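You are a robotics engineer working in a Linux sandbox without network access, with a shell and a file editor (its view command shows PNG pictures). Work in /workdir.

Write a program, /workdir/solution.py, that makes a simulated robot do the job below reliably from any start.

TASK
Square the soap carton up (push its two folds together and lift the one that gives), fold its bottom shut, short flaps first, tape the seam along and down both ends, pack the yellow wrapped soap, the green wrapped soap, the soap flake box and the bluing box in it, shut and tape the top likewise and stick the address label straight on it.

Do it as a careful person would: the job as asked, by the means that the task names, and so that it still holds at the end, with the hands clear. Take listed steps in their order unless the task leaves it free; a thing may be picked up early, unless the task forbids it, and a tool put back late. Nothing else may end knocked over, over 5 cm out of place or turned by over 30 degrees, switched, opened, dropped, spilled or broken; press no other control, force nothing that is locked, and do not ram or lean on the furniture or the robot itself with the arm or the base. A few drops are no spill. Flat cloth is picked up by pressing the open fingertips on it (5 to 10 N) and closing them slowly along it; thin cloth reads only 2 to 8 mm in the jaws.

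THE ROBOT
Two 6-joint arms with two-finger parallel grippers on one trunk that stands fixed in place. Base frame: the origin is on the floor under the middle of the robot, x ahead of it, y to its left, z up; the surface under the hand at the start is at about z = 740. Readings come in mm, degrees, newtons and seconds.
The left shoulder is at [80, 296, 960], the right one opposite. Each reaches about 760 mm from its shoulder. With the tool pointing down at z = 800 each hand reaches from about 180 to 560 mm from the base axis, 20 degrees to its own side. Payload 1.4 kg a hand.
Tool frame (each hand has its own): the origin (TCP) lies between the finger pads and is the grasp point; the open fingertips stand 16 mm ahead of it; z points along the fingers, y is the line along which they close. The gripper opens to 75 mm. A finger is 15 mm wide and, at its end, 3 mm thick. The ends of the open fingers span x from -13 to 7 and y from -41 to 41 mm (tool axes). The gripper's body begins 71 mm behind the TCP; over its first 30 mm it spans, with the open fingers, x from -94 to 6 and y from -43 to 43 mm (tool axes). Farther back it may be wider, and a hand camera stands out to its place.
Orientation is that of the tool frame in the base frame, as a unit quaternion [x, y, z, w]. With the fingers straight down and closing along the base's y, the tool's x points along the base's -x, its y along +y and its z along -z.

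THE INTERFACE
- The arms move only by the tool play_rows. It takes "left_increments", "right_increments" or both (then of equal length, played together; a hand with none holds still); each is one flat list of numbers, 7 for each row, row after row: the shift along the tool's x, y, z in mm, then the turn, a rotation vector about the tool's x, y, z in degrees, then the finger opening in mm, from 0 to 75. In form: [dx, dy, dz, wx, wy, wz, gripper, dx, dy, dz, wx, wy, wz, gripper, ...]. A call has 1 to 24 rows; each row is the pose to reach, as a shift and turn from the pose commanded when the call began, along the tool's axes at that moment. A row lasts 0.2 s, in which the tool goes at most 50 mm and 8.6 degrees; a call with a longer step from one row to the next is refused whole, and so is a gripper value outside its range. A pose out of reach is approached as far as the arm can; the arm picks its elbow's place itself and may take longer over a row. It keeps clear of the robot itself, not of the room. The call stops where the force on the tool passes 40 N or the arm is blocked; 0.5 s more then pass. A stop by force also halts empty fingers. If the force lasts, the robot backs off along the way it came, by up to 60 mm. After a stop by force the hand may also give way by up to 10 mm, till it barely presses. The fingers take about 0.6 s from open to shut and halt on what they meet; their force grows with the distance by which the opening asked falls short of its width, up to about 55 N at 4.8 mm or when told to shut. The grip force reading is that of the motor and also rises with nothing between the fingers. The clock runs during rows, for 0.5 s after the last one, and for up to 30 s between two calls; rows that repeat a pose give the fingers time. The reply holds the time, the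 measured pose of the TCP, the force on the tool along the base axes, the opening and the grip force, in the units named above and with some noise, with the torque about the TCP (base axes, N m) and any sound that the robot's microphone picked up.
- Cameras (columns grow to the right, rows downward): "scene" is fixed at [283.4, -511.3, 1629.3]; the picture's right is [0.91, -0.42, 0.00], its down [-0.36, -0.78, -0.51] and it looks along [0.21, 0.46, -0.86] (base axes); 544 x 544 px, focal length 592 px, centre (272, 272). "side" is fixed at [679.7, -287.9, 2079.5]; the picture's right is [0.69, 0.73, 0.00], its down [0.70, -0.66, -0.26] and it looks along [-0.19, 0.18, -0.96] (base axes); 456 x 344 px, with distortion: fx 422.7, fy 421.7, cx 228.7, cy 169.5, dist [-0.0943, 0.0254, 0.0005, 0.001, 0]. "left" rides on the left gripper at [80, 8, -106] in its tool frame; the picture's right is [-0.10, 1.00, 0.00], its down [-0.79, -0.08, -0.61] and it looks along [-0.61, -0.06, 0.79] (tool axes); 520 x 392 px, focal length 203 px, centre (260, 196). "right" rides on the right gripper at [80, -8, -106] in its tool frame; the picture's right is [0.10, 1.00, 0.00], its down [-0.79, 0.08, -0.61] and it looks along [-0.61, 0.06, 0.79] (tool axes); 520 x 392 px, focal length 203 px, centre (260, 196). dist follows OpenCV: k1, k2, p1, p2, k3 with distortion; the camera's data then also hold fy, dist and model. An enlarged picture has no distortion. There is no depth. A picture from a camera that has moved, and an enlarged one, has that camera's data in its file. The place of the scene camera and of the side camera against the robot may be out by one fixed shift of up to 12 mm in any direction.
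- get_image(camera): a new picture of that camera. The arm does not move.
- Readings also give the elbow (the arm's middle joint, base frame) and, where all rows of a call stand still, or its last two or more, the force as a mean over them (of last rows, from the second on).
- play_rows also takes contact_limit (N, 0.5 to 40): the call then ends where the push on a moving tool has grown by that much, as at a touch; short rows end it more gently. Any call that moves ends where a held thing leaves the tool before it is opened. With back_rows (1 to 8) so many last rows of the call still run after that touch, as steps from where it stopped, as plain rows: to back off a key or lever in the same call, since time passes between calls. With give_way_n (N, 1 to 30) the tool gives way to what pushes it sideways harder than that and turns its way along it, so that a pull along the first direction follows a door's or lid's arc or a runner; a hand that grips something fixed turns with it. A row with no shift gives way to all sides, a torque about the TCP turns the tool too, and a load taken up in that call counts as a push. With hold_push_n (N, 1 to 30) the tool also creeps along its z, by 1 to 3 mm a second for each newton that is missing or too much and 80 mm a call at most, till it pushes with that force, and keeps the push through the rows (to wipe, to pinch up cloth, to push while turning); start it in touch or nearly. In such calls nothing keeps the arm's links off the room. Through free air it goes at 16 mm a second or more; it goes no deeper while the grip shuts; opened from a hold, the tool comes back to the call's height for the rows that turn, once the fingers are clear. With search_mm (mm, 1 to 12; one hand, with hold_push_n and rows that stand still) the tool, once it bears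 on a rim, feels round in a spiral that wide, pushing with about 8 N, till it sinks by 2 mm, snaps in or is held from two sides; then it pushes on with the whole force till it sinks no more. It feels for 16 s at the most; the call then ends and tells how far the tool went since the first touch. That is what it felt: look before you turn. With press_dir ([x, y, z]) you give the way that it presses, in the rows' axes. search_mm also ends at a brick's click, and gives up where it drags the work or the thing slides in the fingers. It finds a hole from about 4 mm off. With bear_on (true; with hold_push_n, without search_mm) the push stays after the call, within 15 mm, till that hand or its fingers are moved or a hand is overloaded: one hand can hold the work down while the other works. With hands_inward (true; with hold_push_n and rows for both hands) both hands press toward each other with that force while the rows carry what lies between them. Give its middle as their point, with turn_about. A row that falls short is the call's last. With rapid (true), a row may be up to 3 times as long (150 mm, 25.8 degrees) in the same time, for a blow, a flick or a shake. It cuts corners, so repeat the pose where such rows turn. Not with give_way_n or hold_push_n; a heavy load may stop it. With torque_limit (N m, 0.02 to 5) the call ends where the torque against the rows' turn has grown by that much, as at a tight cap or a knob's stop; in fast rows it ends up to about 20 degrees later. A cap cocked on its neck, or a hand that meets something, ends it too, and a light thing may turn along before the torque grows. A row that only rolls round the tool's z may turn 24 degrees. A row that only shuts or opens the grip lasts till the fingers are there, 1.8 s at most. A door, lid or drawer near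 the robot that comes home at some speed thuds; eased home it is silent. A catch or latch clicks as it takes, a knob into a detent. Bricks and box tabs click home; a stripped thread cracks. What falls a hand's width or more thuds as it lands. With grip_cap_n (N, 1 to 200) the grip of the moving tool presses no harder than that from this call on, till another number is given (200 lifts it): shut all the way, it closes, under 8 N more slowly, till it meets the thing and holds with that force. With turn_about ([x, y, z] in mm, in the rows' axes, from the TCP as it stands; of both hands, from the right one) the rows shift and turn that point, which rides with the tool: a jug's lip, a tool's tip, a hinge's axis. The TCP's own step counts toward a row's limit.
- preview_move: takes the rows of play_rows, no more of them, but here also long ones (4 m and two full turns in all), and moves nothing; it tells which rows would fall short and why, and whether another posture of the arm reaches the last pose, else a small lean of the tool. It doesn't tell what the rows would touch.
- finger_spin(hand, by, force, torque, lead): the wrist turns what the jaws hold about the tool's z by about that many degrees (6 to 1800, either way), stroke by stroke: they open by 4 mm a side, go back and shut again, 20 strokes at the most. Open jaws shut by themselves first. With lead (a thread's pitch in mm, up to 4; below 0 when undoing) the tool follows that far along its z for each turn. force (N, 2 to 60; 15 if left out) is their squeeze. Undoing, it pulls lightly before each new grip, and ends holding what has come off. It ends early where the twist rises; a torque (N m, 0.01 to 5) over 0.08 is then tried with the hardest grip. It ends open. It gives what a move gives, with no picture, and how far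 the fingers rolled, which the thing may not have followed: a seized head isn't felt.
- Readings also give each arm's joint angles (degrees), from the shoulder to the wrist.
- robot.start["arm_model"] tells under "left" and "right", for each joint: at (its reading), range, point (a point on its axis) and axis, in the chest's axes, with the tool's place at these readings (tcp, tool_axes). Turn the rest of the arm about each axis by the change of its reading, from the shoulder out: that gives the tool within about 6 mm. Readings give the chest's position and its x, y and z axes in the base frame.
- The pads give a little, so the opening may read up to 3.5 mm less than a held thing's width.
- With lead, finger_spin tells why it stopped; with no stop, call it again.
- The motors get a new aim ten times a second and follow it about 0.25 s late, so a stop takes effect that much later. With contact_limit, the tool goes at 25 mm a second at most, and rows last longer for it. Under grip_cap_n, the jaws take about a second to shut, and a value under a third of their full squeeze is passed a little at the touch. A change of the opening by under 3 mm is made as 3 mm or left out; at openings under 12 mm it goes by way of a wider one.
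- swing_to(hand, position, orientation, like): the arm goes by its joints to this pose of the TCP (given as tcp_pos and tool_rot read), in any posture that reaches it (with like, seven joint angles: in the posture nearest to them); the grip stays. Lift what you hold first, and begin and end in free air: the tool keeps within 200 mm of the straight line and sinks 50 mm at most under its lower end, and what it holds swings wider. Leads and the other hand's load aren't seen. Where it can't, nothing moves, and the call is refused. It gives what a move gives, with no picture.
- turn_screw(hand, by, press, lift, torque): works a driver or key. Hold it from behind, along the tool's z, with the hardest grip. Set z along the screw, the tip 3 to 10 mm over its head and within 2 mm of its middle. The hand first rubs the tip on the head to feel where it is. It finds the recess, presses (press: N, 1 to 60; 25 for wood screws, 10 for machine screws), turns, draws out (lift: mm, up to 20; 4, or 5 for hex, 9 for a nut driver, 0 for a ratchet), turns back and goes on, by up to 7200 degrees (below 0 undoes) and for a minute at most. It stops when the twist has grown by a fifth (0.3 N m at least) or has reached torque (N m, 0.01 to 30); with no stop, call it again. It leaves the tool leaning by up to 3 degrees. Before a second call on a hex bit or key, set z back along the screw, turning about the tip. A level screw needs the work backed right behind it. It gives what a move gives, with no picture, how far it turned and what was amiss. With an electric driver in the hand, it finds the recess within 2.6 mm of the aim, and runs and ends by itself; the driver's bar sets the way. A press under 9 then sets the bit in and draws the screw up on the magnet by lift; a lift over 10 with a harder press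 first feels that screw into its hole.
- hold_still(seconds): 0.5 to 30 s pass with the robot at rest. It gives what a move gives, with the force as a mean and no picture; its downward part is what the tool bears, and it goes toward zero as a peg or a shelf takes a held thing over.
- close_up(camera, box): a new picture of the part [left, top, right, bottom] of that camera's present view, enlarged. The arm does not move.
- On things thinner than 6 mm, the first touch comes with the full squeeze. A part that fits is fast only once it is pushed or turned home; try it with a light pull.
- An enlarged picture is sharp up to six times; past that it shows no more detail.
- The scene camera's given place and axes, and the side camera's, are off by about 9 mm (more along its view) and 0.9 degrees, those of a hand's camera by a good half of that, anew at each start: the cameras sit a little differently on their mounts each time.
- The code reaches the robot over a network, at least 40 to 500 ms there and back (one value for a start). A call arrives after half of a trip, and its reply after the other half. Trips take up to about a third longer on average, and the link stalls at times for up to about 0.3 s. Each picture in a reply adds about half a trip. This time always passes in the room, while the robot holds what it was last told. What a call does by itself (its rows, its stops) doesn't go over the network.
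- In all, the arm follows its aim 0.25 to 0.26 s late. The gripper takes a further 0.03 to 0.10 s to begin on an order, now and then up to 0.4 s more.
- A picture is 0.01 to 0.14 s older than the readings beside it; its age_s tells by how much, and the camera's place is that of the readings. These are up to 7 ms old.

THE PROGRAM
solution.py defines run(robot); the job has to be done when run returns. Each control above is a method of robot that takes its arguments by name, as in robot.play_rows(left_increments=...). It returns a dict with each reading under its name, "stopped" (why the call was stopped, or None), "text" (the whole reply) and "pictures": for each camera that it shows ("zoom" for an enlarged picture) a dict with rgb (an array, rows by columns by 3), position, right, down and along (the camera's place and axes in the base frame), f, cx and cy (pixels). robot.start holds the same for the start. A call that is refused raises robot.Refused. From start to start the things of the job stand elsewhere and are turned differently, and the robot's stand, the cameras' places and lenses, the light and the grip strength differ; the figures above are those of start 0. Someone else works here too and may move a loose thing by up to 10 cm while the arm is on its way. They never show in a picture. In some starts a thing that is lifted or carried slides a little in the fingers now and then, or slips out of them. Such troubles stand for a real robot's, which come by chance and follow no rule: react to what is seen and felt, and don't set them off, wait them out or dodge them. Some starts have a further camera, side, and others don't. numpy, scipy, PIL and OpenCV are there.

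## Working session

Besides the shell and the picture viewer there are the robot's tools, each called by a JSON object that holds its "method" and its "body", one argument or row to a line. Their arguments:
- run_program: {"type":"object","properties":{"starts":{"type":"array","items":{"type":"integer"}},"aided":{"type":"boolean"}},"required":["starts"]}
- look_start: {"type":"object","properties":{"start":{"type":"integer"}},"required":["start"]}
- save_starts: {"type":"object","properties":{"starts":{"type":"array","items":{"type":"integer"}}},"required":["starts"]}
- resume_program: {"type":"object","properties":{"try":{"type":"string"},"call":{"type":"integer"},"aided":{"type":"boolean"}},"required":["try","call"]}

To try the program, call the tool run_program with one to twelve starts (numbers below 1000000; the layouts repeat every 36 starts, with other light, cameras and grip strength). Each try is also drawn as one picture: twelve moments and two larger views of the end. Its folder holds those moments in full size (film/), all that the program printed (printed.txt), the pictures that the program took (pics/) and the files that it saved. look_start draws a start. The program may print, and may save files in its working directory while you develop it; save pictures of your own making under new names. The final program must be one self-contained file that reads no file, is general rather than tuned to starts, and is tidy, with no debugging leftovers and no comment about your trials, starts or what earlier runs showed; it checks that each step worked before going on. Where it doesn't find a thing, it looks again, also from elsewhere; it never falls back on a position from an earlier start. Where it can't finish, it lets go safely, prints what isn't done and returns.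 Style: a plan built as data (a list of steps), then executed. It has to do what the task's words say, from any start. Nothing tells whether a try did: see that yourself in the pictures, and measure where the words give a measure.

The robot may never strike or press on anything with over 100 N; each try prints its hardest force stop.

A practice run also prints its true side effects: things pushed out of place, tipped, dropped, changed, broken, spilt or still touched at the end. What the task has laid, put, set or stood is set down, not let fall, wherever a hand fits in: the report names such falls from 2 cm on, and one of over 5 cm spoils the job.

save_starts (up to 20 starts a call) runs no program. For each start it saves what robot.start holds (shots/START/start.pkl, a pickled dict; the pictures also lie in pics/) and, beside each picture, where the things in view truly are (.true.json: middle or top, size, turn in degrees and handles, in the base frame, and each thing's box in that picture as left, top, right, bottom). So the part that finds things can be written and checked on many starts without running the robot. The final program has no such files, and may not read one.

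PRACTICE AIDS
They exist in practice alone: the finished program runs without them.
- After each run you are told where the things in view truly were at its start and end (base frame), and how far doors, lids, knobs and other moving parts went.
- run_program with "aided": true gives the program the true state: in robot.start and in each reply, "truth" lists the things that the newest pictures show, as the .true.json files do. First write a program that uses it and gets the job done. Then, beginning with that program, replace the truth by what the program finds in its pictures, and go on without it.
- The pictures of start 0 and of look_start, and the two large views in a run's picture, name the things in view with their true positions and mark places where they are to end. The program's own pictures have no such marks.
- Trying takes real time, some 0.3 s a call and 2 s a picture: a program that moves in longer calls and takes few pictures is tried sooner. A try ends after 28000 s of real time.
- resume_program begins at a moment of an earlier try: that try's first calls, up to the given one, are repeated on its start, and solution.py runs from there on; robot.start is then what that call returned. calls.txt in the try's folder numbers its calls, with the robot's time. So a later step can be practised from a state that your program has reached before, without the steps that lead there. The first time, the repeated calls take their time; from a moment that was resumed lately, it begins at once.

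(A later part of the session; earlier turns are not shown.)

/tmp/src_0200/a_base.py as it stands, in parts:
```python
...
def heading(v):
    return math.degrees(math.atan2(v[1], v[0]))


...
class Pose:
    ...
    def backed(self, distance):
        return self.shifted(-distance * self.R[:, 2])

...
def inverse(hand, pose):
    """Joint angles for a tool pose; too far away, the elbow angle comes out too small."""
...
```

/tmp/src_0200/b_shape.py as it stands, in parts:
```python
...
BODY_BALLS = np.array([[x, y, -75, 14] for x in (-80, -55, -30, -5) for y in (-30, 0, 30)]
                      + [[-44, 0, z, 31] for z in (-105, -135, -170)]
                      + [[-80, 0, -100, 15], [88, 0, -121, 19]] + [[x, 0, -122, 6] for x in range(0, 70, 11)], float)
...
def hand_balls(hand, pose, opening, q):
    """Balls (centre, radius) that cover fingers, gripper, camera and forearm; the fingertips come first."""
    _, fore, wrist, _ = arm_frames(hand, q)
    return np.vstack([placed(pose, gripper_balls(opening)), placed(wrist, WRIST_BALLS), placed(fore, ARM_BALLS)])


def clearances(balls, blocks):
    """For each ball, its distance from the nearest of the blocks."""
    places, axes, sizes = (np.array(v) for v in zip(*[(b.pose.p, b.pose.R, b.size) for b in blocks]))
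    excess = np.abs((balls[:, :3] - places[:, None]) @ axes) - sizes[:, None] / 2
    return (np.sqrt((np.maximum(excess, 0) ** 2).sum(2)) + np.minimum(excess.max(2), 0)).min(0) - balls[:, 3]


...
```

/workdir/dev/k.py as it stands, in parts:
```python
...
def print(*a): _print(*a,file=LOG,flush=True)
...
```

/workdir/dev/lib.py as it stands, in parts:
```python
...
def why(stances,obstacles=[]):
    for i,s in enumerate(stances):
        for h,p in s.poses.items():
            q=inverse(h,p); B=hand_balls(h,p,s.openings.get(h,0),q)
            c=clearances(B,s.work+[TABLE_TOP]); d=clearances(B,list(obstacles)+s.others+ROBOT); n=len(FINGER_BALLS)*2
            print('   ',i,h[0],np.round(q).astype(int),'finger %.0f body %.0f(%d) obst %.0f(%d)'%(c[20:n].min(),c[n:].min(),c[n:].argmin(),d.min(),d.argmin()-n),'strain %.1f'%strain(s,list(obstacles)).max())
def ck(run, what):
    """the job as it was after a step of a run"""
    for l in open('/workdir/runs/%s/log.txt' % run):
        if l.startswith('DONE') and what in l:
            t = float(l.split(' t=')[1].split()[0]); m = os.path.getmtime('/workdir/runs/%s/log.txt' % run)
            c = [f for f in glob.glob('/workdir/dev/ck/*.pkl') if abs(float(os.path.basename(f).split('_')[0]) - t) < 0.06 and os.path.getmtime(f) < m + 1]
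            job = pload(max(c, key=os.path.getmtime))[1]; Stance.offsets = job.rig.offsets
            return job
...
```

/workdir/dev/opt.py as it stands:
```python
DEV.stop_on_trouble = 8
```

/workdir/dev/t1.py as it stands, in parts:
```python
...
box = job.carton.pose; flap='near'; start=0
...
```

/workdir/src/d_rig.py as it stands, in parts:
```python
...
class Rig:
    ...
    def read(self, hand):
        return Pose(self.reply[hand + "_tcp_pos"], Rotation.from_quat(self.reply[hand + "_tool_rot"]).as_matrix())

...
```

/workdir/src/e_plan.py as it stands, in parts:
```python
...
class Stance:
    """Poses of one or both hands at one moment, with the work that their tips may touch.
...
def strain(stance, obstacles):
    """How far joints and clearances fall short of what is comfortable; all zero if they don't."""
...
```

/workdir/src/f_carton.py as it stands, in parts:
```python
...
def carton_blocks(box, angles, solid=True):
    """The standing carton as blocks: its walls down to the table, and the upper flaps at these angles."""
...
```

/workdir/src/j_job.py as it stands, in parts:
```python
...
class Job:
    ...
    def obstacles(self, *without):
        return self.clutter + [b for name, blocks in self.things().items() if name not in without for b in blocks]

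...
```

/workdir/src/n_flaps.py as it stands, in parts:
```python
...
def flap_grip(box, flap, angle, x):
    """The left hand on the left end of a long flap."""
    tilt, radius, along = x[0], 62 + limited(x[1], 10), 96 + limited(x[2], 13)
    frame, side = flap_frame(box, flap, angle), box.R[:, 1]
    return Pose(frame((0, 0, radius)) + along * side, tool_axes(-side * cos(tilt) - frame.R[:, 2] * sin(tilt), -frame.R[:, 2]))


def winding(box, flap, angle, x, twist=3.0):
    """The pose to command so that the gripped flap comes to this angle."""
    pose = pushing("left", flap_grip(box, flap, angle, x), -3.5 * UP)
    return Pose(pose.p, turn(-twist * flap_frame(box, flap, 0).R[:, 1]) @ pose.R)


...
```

```bash
cd /workdir; cat dev/lib.py; cat > /tmp/t11.py <<'E'
exec(open('/workdir/dev/lib.py').read())
for run,step in (('078_start175',"fold the top's far"),('078_start173',"fold the top's far"),('078_start152',"fold the top's far")):
    job=ck(run,step); box=job.carton.pose; flap='near'; start=0
    print(run, box.p, heading(box.R[:,0]))
    others = carton_blocks(box, {f: angle for f, angle in job.carton.upper.items() if f != flap}); far=[b for b,f in zip(others,[f for f in job.carton.upper if f!=flap]) if f=='far']
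    for tilt in (20,14,8):
      for rad in (0,8):
        x=(tilt,rad,10,72)
        def stances(x):
            for angle, back, opening in ((start, 50, 30), (start, 0, 30), (35, 0, 4), (54,0,4),(64,0,4), (x[3], 0, 4), (45, 60, 25)):
                yield Stance({"left": flap_grip(box, flap, angle, x).backed(back)}, others, {"left": opening})
            yield Stance({"left": winding(box, flap, x[3], x)})
        print(x,[round(strain(s,job.obstacles('carton')).max()) for s in stances(x)],[round(clearances(hand_balls('left',P,3,inverse('left',P)),far).min()) for a in (45,50,55,60,65,70) for P in [flap_grip(box,flap,a,x)]], inverse('left',winding(box, flap, x[3], x)).round())
E
export OMP_NUM_THREADS=1 OPENBLAS_NUM_THREADS=1; ./mk dev/opt.py; python3 /tmp/t11.py
```

```text
import glob, os
os.chdir('/workdir/dev')
for f in sorted(glob.glob('/workdir/src/[a-y]_*.py')) + ['/workdir/dev/dbg.py']:
    exec(compile(open(f).read(), f, 'exec'))
os.chdir('/workdir')
def log(*a): print(*a, flush=True)
def save(img, name='t'): cv2.imwrite(f'/workdir/dev/{name}.png', img[..., ::-1])
def grid_of(ims, cols):
    h = max(i.shape[0] for i in ims); w = max(i.shape[1] for i in ims)
    ims = [np.pad(i, ((0, h - i.shape[0]), (0, w - i.shape[1]), (0, 0))) for i in ims]
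    ims += [np.zeros_like(ims[0])] * (-len(ims) % cols)
    return np.vstack([np.hstack(ims[i:i + cols]) for i in range(0, len(ims), cols)])
def why(stances,obstacles=[]):
    for i,s in enumerate(stances):
        for h,p in s.poses.items():
            q=inverse(h,p); B=hand_balls(h,p,s.openings.get(h,0),q)
            c=clearances(B,s.work+[TABLE_TOP]); d=clearances(B,list(obstacles)+s.others+ROBOT); n=len(FINGER_BALLS)*2
            print('   ',i,h[0],np.round(q).astype(int),'finger %.0f body %.0f(%d) obst %.0f(%d)'%(c[20:n].min(),c[n:].min(),c[n:].argmin(),d.min(),d.argmin()-n),'strain %.1f'%strain(s,list(obstacles)).max())
def ck(run, what):
    """the job as it was after a step of a run"""
    for l in open('/workdir/runs/%s/log.txt' % run):
        if l.startswith('DONE') and what in l:
            t = float(l.split(' t=')[1].split()[0]); m = os.path.getmtime('/workdir/runs/%s/log.txt' % run)
            c = [f for f in glob.glob('/workdir/dev/ck/*.pkl') if abs(float(os.path.basename(f).split('_')[0]) - t) < 0.06 and os.path.getmtime(f) < m + 1]
            job = pload(max(c, key=os.path.getmtime))[1]; Stance.offsets = job.rig.offsets
            return job
def pics_of(run):
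    import json
    for f in sorted(glob.glob('/workdir/runs/%s/pics/*.png' % run)):
        d = json.load(open(f[:-4] + '.json')); d['rgb'] = cv2.imread(f)[..., ::-1].copy(); yield os.path.basename(f)[:-4], d
def survey_views(run, count=13):
    """calibrated views of a run's survey, from its pictures alone"""
    R = type('R', (), {})(); R.start = pickle.load(open('/workdir/shots/0/start.pkl', 'rb')); rig = Rig(R); V = []; last = {}
    for name, d in list(pics_of(run)):
        cam = name.split('_')[1]
        if name.startswith('000') or len(V) >= count: continue
        v = View(d, cam)
        if cam in HANDS: v.joints = inverse(cam, v.told @ rig.nominal_mounts[cam].inv())
        V.append(v)
    k = -1
    for v in V:
        if v.camera == 'left': k += 1
        kk = k + 1 if v.camera == 'scene' else k
        v.mask_out(np.vstack([np.vstack([hand_balls(h, forward(h, SURVEY[h][kk]), 75, vec(*SURVEY[h][kk])), placed(arm_frames(h, vec(*SURVEY[h][kk]))[0], UPPER_BALLS)]) for h in HANDS]))
    c = calibrate(V, rig.nominal_mounts); W = level_grid(np.arange(330, 640, 10.), np.arange(-450, 250, 10.), TABLE)
    for cam in CAMERAS:
        cast = np.median(np.vstack([chroma(v.sample(v.rgb, W))[v.sees(W)] for v in V if v.camera == cam]), 0) - WOOD
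        for v in V:
            if v.camera == cam: v.cast = cast
    return V, c
def plot(job, extra=(), k=0.6):
    """top view: x up, y to the left"""
    im = np.full((int(800 * k), int(1300 * k), 3), 255, np.uint8)
    px = lambda P: np.round(np.c_[(500 - P[:, 1]) * k, (900 - P[:, 0]) * k]).astype(np.int32)
    def blk(b, c, t=1): cv2.polylines(im, [cv2.convexHull(px(b.corners()))], True, c, t)
    T = job.table; cv2.polylines(im, [px(np.array([(T.near, -800), (T.near, T.left), (900, T.left)]))], False, (120, 80, 0), 2)
    for b in (job.zone or []): blk(b, (170, 220, 170))
    for b in job.clutter + ROBOT: blk(b, (150, 150, 150))
    for n, bs in job.things().items():
        for b in bs: blk(b, {'y': (200, 200, 0), 'g': (0, 150, 0), 's': (255, 100, 200), 'b': (0, 0, 255), 'c': (150, 90, 30), 'f': (0, 0, 0)}[n[0]] if n != 'gun' else (255, 0, 0), 2 if n != 'carton' else 1)
    for b in extra: blk(b, (0, 200, 200))
    return im
def pics_between(run, t0, t1):
    """files of the pictures taken between two times"""
    calls = [l.split() for l in open('/workdir/runs/%s/calls.txt' % run) if l.split()[-1] in ('close_up', 'get_image')]
    fs = [f for f in sorted(glob.glob('/workdir/runs/%s/pics/*.png' % run), key=lambda f: int(os.path.basename(f).split('_')[0])) if not os.path.basename(f).startswith('000')]
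    return [(float(c[1]), f) for c, f in zip(calls, fs) if t0 <= float(c[1]) <= t1]
def show(run, t0, t1, cols=3, h=380):
    ims = []
    for t, f in pics_between(run, t0, t1):
        im = cv2.imread(f)[..., ::-1]; im = cv2.resize(im, None, fx=h / im.shape[0], fy=h / im.shape[0], interpolation=cv2.INTER_AREA).copy()
        cv2.putText(im, '%.0f' % t, (4, 16), 0, 0.55, (255, 255, 0), 2); ims.append(im)
    save(grid_of(ims, cols)); print(len(ims))
04:01:05
078_start175 [ 421.8 -198.5  792.2] 37.536869514238255
(20, 0, 10, 72) [10, 1, 0, 6, 9, 13, 8, 0] [17, 10, 6, 5, 2, -1] [ 45.  50. 127. -75.  63.  72.]
(20, 8, 10, 72) [4, 0, 0, 11, 11, 10, 2, 0] [17, 7, 0, 1, 0, 1] [ 44.  50. 127. -74.  62.  72.]
(14, 0, 10, 72) [27, 0, 0, 1, 3, 10, 22, 6] [22, 14, 11, 11, 9, 8] [ 47.  51. 129. -80.  71.  73.]
(14, 8, 10, 72) [22, 0, 0, 5, 5, 10, 18, 5] [20, 11, 6, 7, 6, 7] [ 46.  50. 129. -79.  70.  73.]
(8, 0, 10, 72) [24, 0, 0, 4, 12, 18, 30, 12] [25, 19, 17, 18, 17, 17] [ 49.  52. 131. -84.  79.  74.]
(8, 8, 10, 72) [24, 0, 0, 3, 11, 17, 27, 11] [23, 16, 13, 14, 13, 14] [ 48.  51. 131. -84.  78.  74.]
078_start173 [ 425.2 -196.2  792.2] 36.99819191514732
(20, 0, 10, 72) [9, 0, 0, 8, 8, 13, 4, 0] [17, 9, 3, 4, 3, 0] [ 44.  50. 126. -75.  61.  72.]
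(20, 8, 10, 72) [3, 0, 0, 12, 12, 12, 0, 0] [17, 6, -2, -1, -2, -1] [ 43.  50. 126. -74.  60.  72.]
(14, 0, 10, 72) [22, 0, 0, 3, 2, 10, 17, 5] [20, 13, 9, 10, 9, 8] [ 46.  51. 129. -79.  69.  73.]
(14, 8, 10, 72) [19, 0, 0, 7, 6, 9, 13, 4] [19, 10, 5, 5, 5, 6] [ 45.  50. 129. -79.  68.  73.]
(8, 0, 10, 72) [19, 0, 0, 4, 11, 17, 25, 12] [24, 18, 15, 16, 15, 16] [ 48.  52. 131. -84.  77.  74.]
(8, 8, 10, 72) [19, 0, 0, 3, 10, 17, 21, 11] [23, 15, 11, 12, 11, 12] [ 47.  51. 131. -83.  76.  74.]
078_start152 [ 421.8 -194.5  792.2] 35.582097804828486
(20, 0, 10, 72) [9, 0, 0, 10, 10, 12, 2, 0] [17, 7, 1, 2, 1, 1] [ 43.  50. 127. -75.  59.  72.]
(20, 8, 10, 72) [2, 0, 0, 13, 13, 13, 0, 0] [17, 6, -2, -2, -3, -2] [ 42.  50. 126. -74.  58.  72.]
(14, 0, 10, 72) [21, 0, 0, 5, 4, 10, 15, 6] [20, 11, 7, 8, 7, 8] [ 45.  51. 129. -80.  67.  73.]
(14, 8, 10, 72) [18, 0, 0, 7, 7, 9, 11, 5] [19, 10, 4, 4, 4, 4] [ 44.  50. 129. -79.  66.  73.]
(8, 0, 10, 72) [18, 0, 0, 4, 12, 18, 24, 12] [23, 16, 13, 14, 13, 14] [ 47.  52. 131. -84.  75.  74.]
(8, 8, 10, 72) [18, 0, 0, 3, 11, 17, 20, 12] [22, 14, 10, 11, 10, 11] [ 46.  51. 131. -84.  74.  74.]
```

```bash
cd /workdir; cat > /tmp/t11.py <<'E'
exec(open('/workdir/dev/lib.py').read())
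for run,step in (('078_start175',"fold the top's far"),('078_start152',"fold the top's far")):
    job=ck(run,step); box=job.carton.pose; flap='near'; start=0
    print(run, box.p, heading(box.R[:,0]))
    others = carton_blocks(box, {f: angle for f, angle in job.carton.upper.items() if f != flap}); far=[b for b,f in zip(others,[f for f in job.carton.upper if f!=flap]) if f=='far']
    for tilt in (13,):
      for rad in (4,):
        x=(tilt,rad,10,72)
        def stances(x):
            for angle, back, opening in ((start, 50, 30), (start, 38, 30), (start, 0, 30), (35, 0, 4), (54,0,4),(64,0,4), (x[3], 0, 4), (45, 60, 25), (45,38,25)):
                yield Stance({"left": flap_grip(box, flap, angle, x).backed(back)}, others, {"left": opening})
            yield Stance({"left": winding(box, flap, x[3], x)})
        why(stances(x), job.obstacles('carton'))
print(len(BODY_BALLS))
E
export OMP_NUM_THREADS=1 OPENBLAS_NUM_THREADS=1; python3 /tmp/t11.py
```

```text
078_start175 [ 421.8 -198.5  792.2] 37.536869514238255
    0 l [ 71  17 138 -51 108   4] finger 94 body 105(16) obst -12(16) strain 26.4
    1 l [ 70  19 135 -51 107   4] finger 85 body 101(16) obst -6(16) strain 20.1
    2 l [ 69  26 127 -49 106   4] finger 66 body 91(11) obst 16(16) strain 0.0
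    3 l [ 56  30 131 -61  86  35] finger 40 body 44(5) obst 20(16) strain 0.0
    4 l [ 50  38 132 -72  77  53] finger 9 body 34(2) obst 21(16) strain 2.4
    5 l [ 48  43 131 -78  74  63] finger 10 body 31(2) obst 22(16) strain 3.2
    6 l [ 47  48 129 -83  72  71] finger 10 body 29(2) obst 22(16) strain 11.2
    7 l [ 51  25 146 -72  79  44] finger 56 body 94(5) obst -8(16) strain 21.5
    8 l [ 51  28 141 -70  80  44] finger 40 body 73(5) obst 3(16) strain 11.2
    9 l [ 47  51 130 -80  71  73] finger 75 body 62(11) obst 15(16) strain 6.3
078_start152 [ 421.8 -194.5  792.2] 35.582097804828486
    0 l [ 69  15 140 -52 104   3] finger 94 body 104(16) obst -7(16) strain 20.6
    1 l [ 69  18 138 -52 104   3] finger 85 body 100(16) obst -0(16) strain 14.2
    2 l [ 67  25 129 -51 102   3] finger 66 body 91(11) obst 21(16) strain 0.0
    3 l [ 54  29 132 -61  82  34] finger 39 body 45(5) obst 25(16) strain 0.0
    4 l [ 48  38 132 -72  73  52] finger 6 body 35(5) obst 26(16) strain 5.4
    5 l [ 46  43 131 -78  70  63] finger 7 body 32(2) obst 27(16) strain 5.0
    6 l [ 45  48 129 -83  68  71] finger 7 body 29(2) obst 27(16) strain 11.0
    7 l [ 48  24 147 -72  75  43] finger 55 body 95(5) obst -1(16) strain 14.7
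    8 l [ 49  28 142 -70  76  43] finger 38 body 73(5) obst 9(16) strain 5.1
    9 l [ 45  51 130 -80  68  73] finger 77 body 63(11) obst 20(16) strain 6.3
24
```

```bash
cd /workdir; grep -n "close_in" src/*.py; cat dev/ed.py; cat src/l_square.py
```

```text
src/k_goods.py:112:    close_in(rig, hand, pose @ grasp, 40)
src/k_goods.py:125:def close_in(rig, hand, pose, distance):
src/n_flaps.py:133:    close_in(rig, "left", flap_grip(box, flap, start, x), 50)
src/o_tape.py:39:    close_in(rig, "right", gun @ grasp, 42)
def sub(p, a, b, n=1):
    s=open(p).read(); assert s.count(a)>=1, (p,a); open(p,'w').write(s.replace(a,b) if n==0 else s.replace(a,b,n))
def between(p, a, b, new):
    s=open(p).read(); i=s.index(a); j=s.index(b,i+1) if b else len(s); open(p,'w').write(s[:i]+new+s[j:])
A,B,C,D,E,F,G,H,I,J,K,L,M,N,O,P,Y=['/workdir/src/%s.py'%n for n in 'a_base b_shape c_calib d_rig e_plan f_carton g_gun h_see i_things j_job k_goods l_square m_turn n_flaps o_tape p_label y_run'.split()]

# ---------------------------------------------------------------- making room and squaring the carton

PAD, PAD_NORMAL = vec(0, 7.7, 3), vec(0, cos(20), sin(20))
RAMP, LOW_RAMP = -32, -43


def at_fold(hand, front, across, height, lean, force=(0, 0), spin=0.0):
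    """A closed hand with its fingertip (left) or the finger's outside (right) in the carton's middle plane."""
    point, axes = (TIP if hand == "left" else PAD), front.R @ rx(lean) @ DOWN @ turn(spin * PAD_NORMAL)
    pose = Pose(front((0, across, height)) - axes @ point, axes)
    return pushing(hand, pose, front.R @ vec(0, *force), point) if any(force) else pose


def at_corner(front, wall, spin, push=0.0, draw=0.0):
    """The right hand under the fold that rises, pushing along the right wall and drawing it round."""
    force = push * vec(cos(wall), -sin(wall)) + draw * vec(sin(wall), cos(wall))
    return at_fold("right", front, -114 - 170 * cos(wall) - 3 * sin(wall), 7.5 + 170 * sin(wall),
                   np.interp(wall, (35, 65, 90, 135), (0, -25, -28, -36)), force, np.interp(wall, (20, 70), (0, spin)))


def corner_spin(rig, front):
    """The spin of the right hand that leaves its joints most room on the fold's way, and that room."""
    rooms = {spin: min(rig.room("right", at_corner(front, wall, spin)) for wall in (35, 70, 90, 110, 137))
             for spin in range(-60, 61, 10)}
    spin = max(rooms, key=lambda s: min(rooms[s], 15) - abs(s) / 20)
    return spin, rooms[spin]


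def flat_block(front):
    return span(front, (-137, 137), (-292, 122), (0, 15))


def squaring_zone(front):
    """The space that carton and hands sweep in squaring and the quarter turn."""
    return [span(front, (-137, 165), (-292, 125), (0, 180)), span(front @ Pose((0, 120, 0), rx(43)), (-137, 137), (0, 175), (-4, 60)),
            span(front, (-12, 45), (120, 215), (0, 100)), span(front, (-20, 100), (130, 235), (28, 100)),
            span(front, (-12, 55), (-332, -290), (0, 100))]


def working_zone(work):
    return [span(work, (-150, 130), (-135, 135), (0, 250))]


def needed_room(job):
    """The space to be kept free; its last block is for handing goods over."""
    return squaring_zone(job.square_at) + working_zone(job.work) + [span(Pose(hand_over_spot(job)), (-55, 55), (-55, 55), (0, 50))]


def drag_routes(start, goal):
    back = Pose((goal.p[0], *start.p[1:]), start.R)
    return [[start, goal], [start, back, goal], [start, Pose(back.p, goal.R), goal], [start, Pose(goal.p, start.R), goal]]


def drag_zone(route):
    return [flat_block(a.towards(b, share)) for a, b in zip(route, route[1:]) for share in (0.25, 0.5, 0.75, 1)]


def choose_places(job):
    """Where to square the carton, how to draw it there and where to work on it: in easy reach,
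    clear of the feeder and the gun, and with few goods in the way."""
    rig, things, start = job.rig, job.things(), job.carton.front()
    fixed = np.vstack([block.dots() for block in things["feeder"] + things["gun"]])
    goods = [good.dots() for good in job.goods.values()]
    room_now = np.minimum(clearances(fixed, [flat_block(start)]) - 1, 15)

    def crowding(zone, wanted):
        return np.max(wanted - clearances(fixed, zone), initial=0) + 1.5 * sum(clearances(g, zone).min() < 12 for g in goods)

    def work_cost(work):
        off_table = max(0, job.table.near + 135 - work.p[0])
        return crowding(working_zone(work), 22) + math.dist(work.p[:2], (420, -175)) / 8 + off_table / 3

    job.work = min((Pose((x, y, TABLE), rz(35)) for x in range(385, 441, 11) for y in range(-215, -140, 10)), key=work_cost)
    options = []
    for x, y, yaw in itertools.product(range(370, 441, 14), range(-246, -60, 16), (0, 4, 8)):
        front = Pose((x, y, TABLE), rz(yaw))
        cost = crowding(squaring_zone(front), 15) + max(0, job.table.near + 90 - x) + math.dist((x, y), (400, -170)) / 40
        options.append((cost, front))
    best = np.inf, None, None
    for cost, front in sorted(options, key=lambda option: option[0]):
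        if cost > best[0]:
            break
        pressed = {"left": at_fold("left", front, 122, 0, RAMP, (-20, -12)), "right": at_fold("right", front, -286, 36, 0, (22, 0))}
        rooms = [rig.room(h, pose) for h, pose in pressed.items()] + [corner_spin(rig, front)[1]]
        cost += max(0, 10 - min(rooms)) * 1.5
        for route in drag_routes(start, front):
            best = min(best, (cost + crowding(drag_zone(route), room_now) + len(route) / 3, front, route), key=lambda b: b[0])
    cost, job.square_at, job.route = best
    job.zone = drag_zone(job.route) + needed_room(job)
    log('places', job.square_at.p, heading(job.square_at.R[:, 0]), 'route', len(job.route), 'work', job.work.p, 'cost %.1f %.1f' % (cost, work_cost(job.work)))  # DEV


def in_way(job, name):
    return clearances(job.goods[name].dots(), job.zone[:-1]).min() < 8


def make_room(job):
    """Sets aside the goods that lie where the carton and the hands will need room."""
    choose_places(job)
    for _ in range(len(GOODS) + 2):
        names = [name for name in GOODS if in_way(job, name)]
        if not names:
            return
        shift_good(job, min(names, key=lambda name: PickPlan(job, name, "left").strain), False)
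    raise Trouble("goods still lie in the way")


def gather_goods(job):
    """While the carton is still flat, fetches the goods that would be hard to reach beside the standing one."""
    job.zone, upright = needed_room(job), at_work(job, SHUT)
    for name in sorted(GOODS, key=lambda name: math.dist(job.goods[name].pose.p, arm_base("left"))):
        def hard():
            return in_way(job, name) or PickPlan(job, name, "left", carton=upright).strain > EASY

        if hard() and loosen(job, name) < FEASIBLE and hard() or in_way(job, name):
            shift_good(job, name, False)


def drag_plan(job, route):
    """For each hand, its pose on the flat carton as a function of the carton's place and of a gap."""
    presses = {}
    for hand, middle in (("left", 25), ("right", -175)):
        def press(x, front, gap=0.0, middle=middle):
            point = front((limited(x[0], 105), middle + limited(x[1], 80), 11))
            return touching(leaning(front, *x[2:]), point, UP, gap)

        def stances(x):
            pressed = [Stance({hand: pushing(hand, press(x, front), (-2, 0, -7))}, commanded=True) for front in route[1:]]
            return pressed + [Stance({hand: press(x, front, gap)}, [span(front, (-137, 137), (-292, 122), (0, 10))])
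                              for front in route for gap in (0, 35)]

        usual = (-10, 30, -5, 18, 0) if hand == "left" else (-10, 0, 0, -8, 0)
        x, left = tune(stances, usual, (40, 35, 12, 12, 30), job.obstacles("carton"), [(-70, 110, -30, -35 * SIDE[hand], 0)])
        log('  drag', hand, x, round(left, 1))  # DEV
        presses[hand] = functools.partial(press, x)
    return presses


def flat_off(job, place):
    """How far the flat carton lies from a place; once it has opened, that no longer counts."""
    return np.dot(job.carton.front().gap(place), (1, 4)) * (job.carton.wall < 10)


def draw_near(job):
    """Slides the flat carton to where it is to be squared, under a fingertip of each hand."""
    rig = job.rig
    for attempt in range(4):
        if flat_off(job, job.square_at) < 14 + 6 * attempt:
            return

        def plan():
            route = [job.carton.front()] + job.route[1 if flat_off(job, job.route[0]) < 40 else -1:]
            presses = drag_plan(job, route)
            return {h: presses[h](route[0], 35) for h in HANDS}, (route, presses)

        route, presses = approach(job, plan, dict.fromkeys(HANDS, 0))

        def pressing(front, toward):
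            drags = {h: presses[h](toward)(TIP) - presses[h](front)(TIP) for h in HANDS}
            return {h: pushing(h, presses[h](front), 3 * d / (np.linalg.norm(d) + 0.5) - 7 * UP) for h, d in drags.items()}

        rig.both([{h: presses[h](route[0]) for h in HANDS}, pressing(route[0], route[0])], step=12, rest=1)
        rig.both([pressing(a.towards(b, k), a.towards(b, k + 0.1)) for a, b in zip(route, route[1:])
                  for k in np.linspace(0, 1, 5)], step=12, spin=3, rest=2)
        st(rig, 'dragged')  # DEV
        rig.both([pressing(route[-1], route[-1]), {h: presses[h](route[-1], 60) for h in HANDS}], step=15, rest=1)
        job.carton.pose = lying(route[-1], job.carton.wall)
        see_carton(job, reach=48, swing=12)
    raise Trouble("the flat carton does not come along")


def square_up(job):
    """Pushes the two folds together and lifts the right one, then leans the walls over so that they stay square."""
    rig = job.rig

    def plan():
        front, wall = job.carton.front(), job.carton.wall
        right = at_fold("right", front, -308, 50, 0) if wall < 10 else at_corner(front, wall, 0).shifted(front.R @ (0, -25, 25))
        return {"left": at_fold("left", front, 160 + max(0, wall - 60), 50, RAMP if wall < 60 else LOW_RAMP), "right": right}, None

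    if flat_off(job, job.square_at) > 36:
        draw_near(job)
    approach(job, plan, dict.fromkeys(HANDS, 0))
    if flat_off(job, job.square_at) > 44:
        raise Trouble("the flat carton has been moved")
    front, start = job.carton.front(), job.carton.wall
    spin = corner_spin(rig, front)[0]
    left, right = (functools.partial(at_fold, hand, front) for hand in HANDS)
    job.mishaps = [Carton(lying(front, wall), wall) for wall in (2, 20, 45, 70)]
    rig.both([{"left": left(135, 8, RAMP if start < 60 else LOW_RAMP),
               "right": right(-308, 20, 0) if start < 10 else at_corner(front, start, spin).shifted(front.R @ (0, -18, 6))}], step=20)
    if start < 10:
        rig.follow({"left": [left(128, 2, RAMP), left(122, 0, RAMP, (-6, -8)), left(122, 0, RAMP, (-7, -12))],
                    "right": [right(-297, 13, 0, (0, -2)), right(-290, 13, 0, (4, -1)), right(-290, 13, 0, (7, 0)),
                              right(-288, 36, 0, (8, 2))]}, step=8)
        rig.both([{"left": left(122, 0, RAMP, (-20, -12)), "right": right(-286, 36, 0, (22, 0))}], step=10, spin=3, rest=1)
    rising = []
    for wall in np.r_[np.arange(max(15, start), 100, 5), 100]:
        push = np.interp(wall, (10, 25, 45, 80, 100), (20, 13, 7, 6, 8)) * (1 if start < 10 else min(1, (wall - start + 4) / 14))
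        rising.append({"left": left(124, 0, np.interp(wall, (55, 95), (RAMP, LOW_RAMP)), (-push * max(0, cos(wall)) - 1.5, -6)),
                       "right": at_corner(front, wall, spin, push, 2)})
    rig.both(rising, step=14, spin=4, rest=1)
    dev_note(job, 'square')  # DEV
    job.carton = Carton(lying(front, 100), 100)
    rig.go("left", left(140, 16, LOW_RAMP), left(205, 110, LOW_RAMP))
    job.travel({"left": left(320, 190, -15)})
    rig.go("right", *[at_corner(front, wall, spin, 6, 1.8) for wall in np.linspace(105, 138, 7)], step=14)
    rig.wait(8)
    dev_note(job, 'over')  # DEV
    rig.go("right", *[at_corner(front, wall, spin, 3) for wall in np.linspace(138, 88, 8)],
           at_corner(front, 88, spin).shifted(front.R @ (0, -25, 30)), step=20)
    job.carton = Carton(lying(front, 88), 88)
    stand_back(job)
    see_carton(job, reach=32, swing=8)
    if abs(job.carton.wall - 90) > 9:
        raise Trouble("the carton has not come square")
```

```bash
cd /workdir; cat src/p_label.py src/i_things.py
```

```text
# ---------------------------------------------------------------- the label

LABEL_PLACE = Pose((-40, 5, LONG_HINGE + BOARD / 2), rz(-90))


def label_clamp(tilt):
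    """The frame of the fingertips on the label's free end, in the label's frame; its x runs down between the pads."""
    return Pose((16 - LABEL[0] / 2, 0, 0), ry(tilt))


def label_grip(swing, side, flipped):
    """The left hand in the frame of its fingertips, swung aside in the plane of the pads."""
    axes = rz(-swing) @ tool_axes((1, 0, 0), (0, -1 if flipped else 1, 0))
    return Pose(vec(0, limited(side, 20), 0) - axes @ vec(0, 0, 16), axes)


def laying_label(job, grip, tilt, forth, up):
    return job.carton.pose @ LABEL_PLACE @ Pose((forth, 0, up)) @ label_clamp(tilt) @ grip


def on_label(job, along, gap=0.0):
    """The closed right hand on the label as it lies on the carton."""
    box = job.carton.pose
    return touching(leaning(box, -25, -22, -60), (box @ LABEL_PLACE)((along, 0, 0)), UP, gap)


def label_plan(job):
    """The clamp and grip with which the hand keeps clear of the carton, at the feeder and in laying the label."""
    plans = []
    for flipped in (False, True):
        def stances(x):
            clamp, grip = label_clamp(25 + limited(x[2], 18)), label_grip(*x[:2], flipped)
            for back, up in ((55, 18), (25, 0), (0, 0), (50, 80)):
                pose = job.feeder @ Pose((-back, 0, up)) @ clamp @ grip
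                yield Stance({"left": pose}, openings={"left": 22}, others=job.carton.blocks())
            for place in ((10, 8, 85), (10, 7, 38), (20, 3, 22), (30, 0, 6), (30, -75, 45)):
                yield Stance({"left": laying_label(job, grip, *place), "right": on_label(job, 42)}, job.carton.blocks())

        x, left = tune(stances, (0, 0, 0), (16, 9, 5), job.obstacles("feeder", "carton"), [(40, 10, 10), (-20, 10, 10)])
        plans.append((left + np.abs(x) @ (0.06, 0, 0.2) + 2 * flipped, label_clamp(25 + limited(x[2], 18)), label_grip(*x[:2], flipped)))
        log('  label', flipped, x, round(left, 1))  # DEV
    return min(plans, key=lambda plan: plan[0])[1:]


def take_label(job):
    rig = job.rig
    for _ in range(3):
        expected, (clamp, grip) = job.feeder, label_plan(job)
        grasp = clamp @ grip
        job.travel({"left": expected @ Pose((-55, 0, 18)) @ grasp}, {"left": 22}, rest=2)
        pose = see_close(job, label_model(), expected, 180, "left")
        job.feeder = pose or search(job, find_label, "label")
        if pose and sum(pose.gap(expected)) < 18:
            break
    else:
        raise Trouble("the label does not stay in place")
    for back, step in ((25, 15), (0, 8)):
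        pose = job.feeder @ Pose((-back, 0, 0)) @ grasp
        rig.go("left", pose, step=step, rest=1)
        rig.settle("left", pose)
    rig.set_grip("left", 0, rest=4, grip_cap_n=200)
    st(rig, 'label grip')  # DEV
    offset = job.feeder.inv()(rig.pose("left").p) - grasp.p
    balls = np.array([(x, y, (-57 - x) / 3, 14) for x in (-20, 15, 48) for y in (-26, 0, 26)])
    job.take_up("left", "label", label_clamp(25) @ grip.shifted(offset * (1, 1, 0)), balls)
    rig.go("left", *[job.feeder @ Pose((-back, 0, up)) @ grasp for back, up in ((10, 10), (25, 25), (40, 45), (50, 80))], step=8)
    st(rig, 'label off')  # DEV
    if rig.opening("left") < 0.15 and see_close(job, label_model(), job.feeder, 180, "left", THING_MATCH + 0.1):
        job.let_be("left", None)
        raise Trouble("the fingers missed the label")


def stick_label(job):
    """The left hand lays the label's far end on the carton, the right presses it on, and then all of it."""
    rig = job.rig
    if "left" not in job.holding:
        take_label(job)
    laying = functools.partial(laying_label, job, label_clamp(25).inv() @ job.holding["left"][1])
    finger = functools.partial(on_label, job)

    def press(along):
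        rig.go("right", finger(along, 20), finger(along), pushing("right", finger(along), -6 * UP), step=13, rest=2)

    approach(job, lambda: ({"left": laying(10, 8, 85), "right": finger(110, 60)}, None), {"right": 0})
    rig.go("left", laying(10, 8, 62), step=12, rest=1)
    rig.settle("left", laying(10, 8, 62), within=1)
    lag = Pose(rig.aim["left"].p - rig.pose("left").p)
    rig.go("left", *[lag @ laying(*place) for place in ((10, 7, 38), (20, 3, 22), (30, 0, 6))], step=7, rest=1)
    press(42)
    rig.set_grip("left", 14, rest=2)
    job.let_be("left", None)
    rig.go("left", laying(30, -15, 6), step=5)
    rig.go("left", laying(30, -40, 8), laying(30, -75, 45), step=15)
    for along in (14, -14, -43):
        rig.go("right", rig.pose("right").shifted(10 * UP), step=14)
        press(along)
    rig.go("right", finger(-43, 30), finger(20, 80), step=20)


def check_label(job):
    stand_back(job)
    see_carton(job)
    goal = job.carton.pose @ LABEL_PLACE
    model = Model([Block(Pose(), LABEL)], 10)
    model.add_spots("white", 1.0, np.linspace(-50, 50, 8), (-33, 33), [0.2])
    pose, match = best_fit(job.rig.look_at(goal.p, 260), model, [goal], 140, 32, 30)
    log('label on carton', goal.inv()(pose.p), goal.gap(pose), match)  # DEV
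    if match < THING_MATCH or goal.gap(pose)[1] > 8:
        raise Trouble("the label does not lie straight on the carton")

# ---------------------------------------------------------------- the things of the job

GOODS = {"yellow wrapped soap": ("yellow", vec(95, 44, 38)), "green wrapped soap": ("green", vec(95, 44, 38)),
         "soap flake box": ("pink", vec(100, 52, 38)), "bluing box": ("blue", vec(70, 46, 32))}
LABEL, LABEL_LEVEL, FEEDER = vec(114, 76, 0), TABLE + 75, Block(Pose((25.5, 0, -37.5)), (118, 120, 75))
GUN_LEVEL = TABLE + 29


def good_model(colour, size):
    model, (x, y, z) = Model([Block(Pose(), size)], 9), size / 2
    model.add_spots(colour, 1.5, (5 - x, x - 5), (-0.6 * y, 0, 0.6 * y), [z])
    model.add_spots(colour, 1.5, (-x, x), (-0.5 * y, 0.5 * y), (-0.3 * z, 0.4 * z))
    model.add_spots(colour, 1.5, (5 - x, x - 5), (-y, y), (-0.3 * z, 0.4 * z))
    model.add_spots(colour, -1.5, (-x - 8, x + 8), (-0.6 * y, 0.6 * y), [-z])
    model.add_spots(colour, -1.5, (5 - x, x - 5), (-y - 8, y + 8), [-z])
    model.add_spots(colour, -1.0, [0], (-0.6 * y, 0, 0.6 * y), [z])
    return model


def label_model():
    """Its x runs from the end that juts out toward the feeder."""
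    sheet = Block(Pose((0, 0, 0.2)), LABEL)
    model = Model([Block(Pose((30, 0, -37.5)), (106, 117, 75)), sheet], 12)
    model.add_spots("white", 1.0, np.linspace(-50, 50, 8), (-33, 33), [0.2])
    model.add_spots("dark", 1.0, np.linspace(-15, 75, 7), (-49, 49), [0.2])
    model.add_spots("dark", 1.0, [71], np.linspace(-35, 35, 5), [0.2])
    return model


def gun_model():
    """Its origin is the middle of the roll."""
    handle = Block(Pose(vec(-232, HANDLE_Y, 2.5) - ROLL), (129, 20, 27))
    model = Model([handle] + [Block(Pose(R=rz(a)), (92, 53, 48)) for a in (0, 60, 120)], 10, [handle])
    for centre, radius in ((25 * UP, 54), (25 * UP, 37.5), (25 * UP - ROLL, ROLLER)):
        model.add_circle(centre, radius)
    model.add_spots("red", 1.5, np.linspace(-183, -70, 9), [HANDLE_Y - ROLL[1]], [16])
    model.add_spots("red", 1.0, np.linspace(-183, -70, 5), HANDLE_Y - ROLL[1] + vec(-10, 10), [2])
    model.add_spots("red", 1.0, (-20, 0, 20), (-20, 0, 20), [26])
    model.add_spots("dark", 1.5, -ROLL[0] + vec(-4, 4), -ROLL[1] + vec(-4, 4), [25])
    for a in range(0, 360, 30):
        model.add_spots("orange", 1.0, [46 * cos(a)], [46 * sin(a)], [25])
    return model


def wall_frames(wall):
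    """For each wall, its middle with x pointing out of it; wall is the angle between near and left wall."""
    across, normal = vec(85 * sin(wall) + BOARD / 2, -85 * cos(wall), 0), vec(cos(wall), sin(wall), 0)
    side = vec(0, 120, 0) + BOARD / 2 * normal
    return {"far": Pose(across), "near": Pose(-across, rz(180)),
            "left": Pose(side, rz(wall)), "right": Pose(-side, rz(wall + 180))}


def flap_block(wall, flap, angle, end=1):
    hinge, width = (LONG_HINGE, 233) if FLAPS[flap][0] else (SHORT_HINGE, 163)
    frame = wall_frames(wall)[flap] @ Pose((0, 0, end * hinge), ry(-end * angle))
    return Block(frame @ Pose((0, 0, end * FLAP / 2)), (BOARD, width, FLAP))


OPEN, SHUT = dict.fromkeys(FLAPS, 0.0), dict.fromkeys(FLAPS, 90.0)


class Carton:
    """The carton's frame, the angle between its walls and the angles of its upper and lower flaps."""

    def __init__(self, pose, wall=90.0, upper=OPEN, lower=OPEN):
        self.pose, self.wall, self.upper, self.lower = pose, wall, dict(upper), dict(lower)

    def panels(self):
        walls = [Block(frame, (BOARD, 240, 2 * LONG_HINGE) if FLAPS[f][0] else (BOARD, 170, 2 * SHORT_HINGE))
                 for f, frame in wall_frames(self.wall).items()]
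        return walls + [flap_block(self.wall, f, angles[f], end)
                        for end, angles in ((1, self.upper), (-1, self.lower)) for f in FLAPS]

    def blocks(self):
        return [panel.moved(self.pose) for panel in self.panels()]

    def model(self):
        """The creases of flaps that stand in line with their walls are faint, and count less; a shut seam may be taped."""
        model = Model(self.panels(), 24)
        if self.upper == SHUT:
            model.marks[(np.abs(model.marks[:, 0]) < 3) & (model.marks[:, 2] > SHORT_HINGE), 7] = 0.15
            for x in (-24, 24):
                model.add_line(vec(x, -120, LONG_HINGE + BOARD / 2), vec(x, 120, LONG_HINGE + BOARD / 2))
        for flap, frame in wall_frames(self.wall).items():
            out, _, up = frame.inv()(model.marks[:, :3]).T
            for end, angles in ((1, self.upper), (-1, self.lower)):
                on_hinge = np.hypot(out, end * up - (LONG_HINGE if FLAPS[flap][0] else SHORT_HINGE)) < 3
                model.marks[on_hinge & (abs(angles[flap]) < 20), 7] = 0.3
        return model

    def flap_model(self, flap, angle):
        """The carton with one upper flap set to an angle, and only that flap outlined."""
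        panels = Carton(self.pose, self.wall, {**self.upper, flap: angle}, self.lower).panels()
        return Model(panels, 12, [flap_block(self.wall, flap, angle)])

    def sheared(self, wall):
        """The open carton about the same middle, with another angle between its walls."""
        rise = 85 * (sin(wall) - sin(self.wall)) * self.lies()
        return Carton(self.pose.shifted(rise * UP), wall)

    def squared(self):
        """The frame that the standing carton will have once its short flaps have made it square."""
        return self.pose @ Pose(R=rz((self.wall - 90) / 2))

    def lies(self):
        return self.pose.R[2, 2] < 0.5

    def front(self):
        """While it lies on its front wall: the middle of that wall on the table, x toward the top flaps."""
        return self.pose @ lying(Pose(), self.wall).inv()


def lying(front, wall):
    """The carton's frame as it lies on its front wall, whose middle is given on the table."""
    return front @ Pose((0, -85 * cos(wall), BOARD + 85 * sin(wall)), ry(-90))


def standing(x, y, yaw, upright):
    """The carton's frame as it stands on its shut bottom, or else upside down on its open top flaps."""
    return Pose((x, y, TABLE + LONG_HINGE + (BOARD / 2 if upright else FLAP)), rz(yaw))


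class Table:
    """The table top: its near and left edges, and what stands along its back, from views of it."""

    def __init__(self, views):
        grid = level_grid(np.arange(120, 900, 5.0), np.arange(-760, 620, 5.0), TABLE)
        xs, ys = grid[:, 0, 0], grid[0, :, 1]
        wood = mosaic(views, "wood", grid)
        across = np.median(wood[:, (ys > -560) & (ys < 200)], axis=1)
        self.near = xs[np.cumsum(across - 0.4)[xs < 450].argmin()] + 2.5
        along = np.percentile(wood[(xs > self.near + 10) & (xs < self.near + 330)], 70, axis=0)
        self.left = ys[np.cumsum(along - 0.4).argmax()] + 2.5

    def holds(self, points, margin=0.0):
        x, y = points[..., 0], points[..., 1]
        return (x > self.near + margin) & (x < self.near + 600) & (y < self.left - margin) & (y > self.left - 1200)

    def grid(self, z, start=-10, step=5.0):
        return level_grid(self.near + np.arange(start, 580, step), self.left + np.arange(-1200, 0, step), z)

    def clutter(self, views, known):
        """Tall blocks for whatever stands at the back of the table and is none of the known blocks."""
        grid = self.grid(TABLE, 400, 8.0)
        taken = mosaic(views, "wood", grid, [Block(b.pose, b.size + 20) for b in known], True) > 0.6
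        spots = grid[cv2.erode(taken.astype(np.uint8), np.ones((3, 3))) > 0]
        spots = spots[clearances(np.column_stack([spots, 0 * spots[:, 0]]), known) > 35]
        blocks = []
        for y in np.arange(self.left - 40, self.left - 1200, -80):
            front = np.min(spots[np.abs(spots[:, 1] - y) < 50, 0] - 8, initial=self.near + 560)
            blocks.append(Block(Pose((front + 150, y, TABLE + 170)), (300, 80, 340)))
        return blocks


def peaks(image, grid, size, count):
    """The places of the highest peaks of a mosaic, smoothed over about this size."""
    cells = size / np.linalg.norm(grid[0, 1] - grid[0, 0])
    image, found = cv2.GaussianBlur(image, (0, 0), cells / 3), []
    for _ in range(count):
        column, row = cv2.minMaxLoc(image)[3]
        if not found or image[row, column] > 0.15 * found[0][0]:
            found.append((image[row, column], grid[row, column]))
        cv2.circle(image, (column, row), int(1.2 * cells), 0, -1)
    return [place for _, place in found]


def best_fit(views, model, guesses, size, reach, swing, screens=()):
    """The best pose near any of the guesses, and how well it matches."""
    fits = []
    for guess in guesses:
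        sight = Sight(views, guess.p, size / 2 + reach + 15, screens)
        pose = sight.fit(model, guess, reach, swing)
        fits.append((pose, sight.match(model, pose)))
        if fits[-1][1] > 0.62:
            break
    return max(fits, key=lambda fit: fit[1])


def fit_good(views, name, places, reach, others, screens=()):
    """The block of one of the goods, lying flat or else on its side near one of these places (on what bears it),
    but not where one of the others is; and how well it matches."""
    colour, (length, width, height) = GOODS[name]
    fits = [(None, 0.0)]
    for size, place in itertools.product((vec(length, width, height), vec(length, height, width)), places):
        pose, match = best_fit(views, good_model(colour, size), [place.shifted(size[2] / 2 * UP)], 110, reach, 90, screens)
        if all(math.dist(pose.p, other.pose.p) > 22 for other in others):
            fits.append((Block(pose, size), match))
        if fits[-1][1] > 0.62:
            break
    return max(fits, key=lambda fit: fit[1])


def find_good(views, table, name, others=()):
    grid = table.grid(TABLE + GOODS[name][1][2])
    places = peaks(mosaic(views, GOODS[name][0], grid) * (grid[..., 1] > -620), grid, 90, 4)
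    return fit_good(views, name, [Pose((*p[:2], TABLE)) for p in places], 48, others)


def find_label(views, table):
    grid = table.grid(LABEL_LEVEL)
    likely = mosaic(views, "white", grid) * cv2.GaussianBlur(mosaic(views, "dark", grid), (0, 0), 8)
    return best_fit(views, label_model(), [Pose(p) for p in peaks(likely, grid, 90, 4)], 200, 40, 60)


def find_gun(views, table):
    grid = table.grid(GUN_LEVEL + 25)
    likely = mosaic(views, "red", grid) * cv2.GaussianBlur(mosaic(views, "orange", grid), (0, 0), 7)
    pose, match = best_fit(views, gun_model(), [Pose(p - 25 * UP) for p in peaks(likely, grid, 70, 4)], 380, 40, 90)
    return pose @ Pose(-ROLL), match


def find_flat(views, table):
    middle = lying(Pose((table.near + 210, table.left - 540, TABLE)), 2)
    return best_fit(views, Carton(middle, 2).model(), [middle], 500, 150, 36)
```

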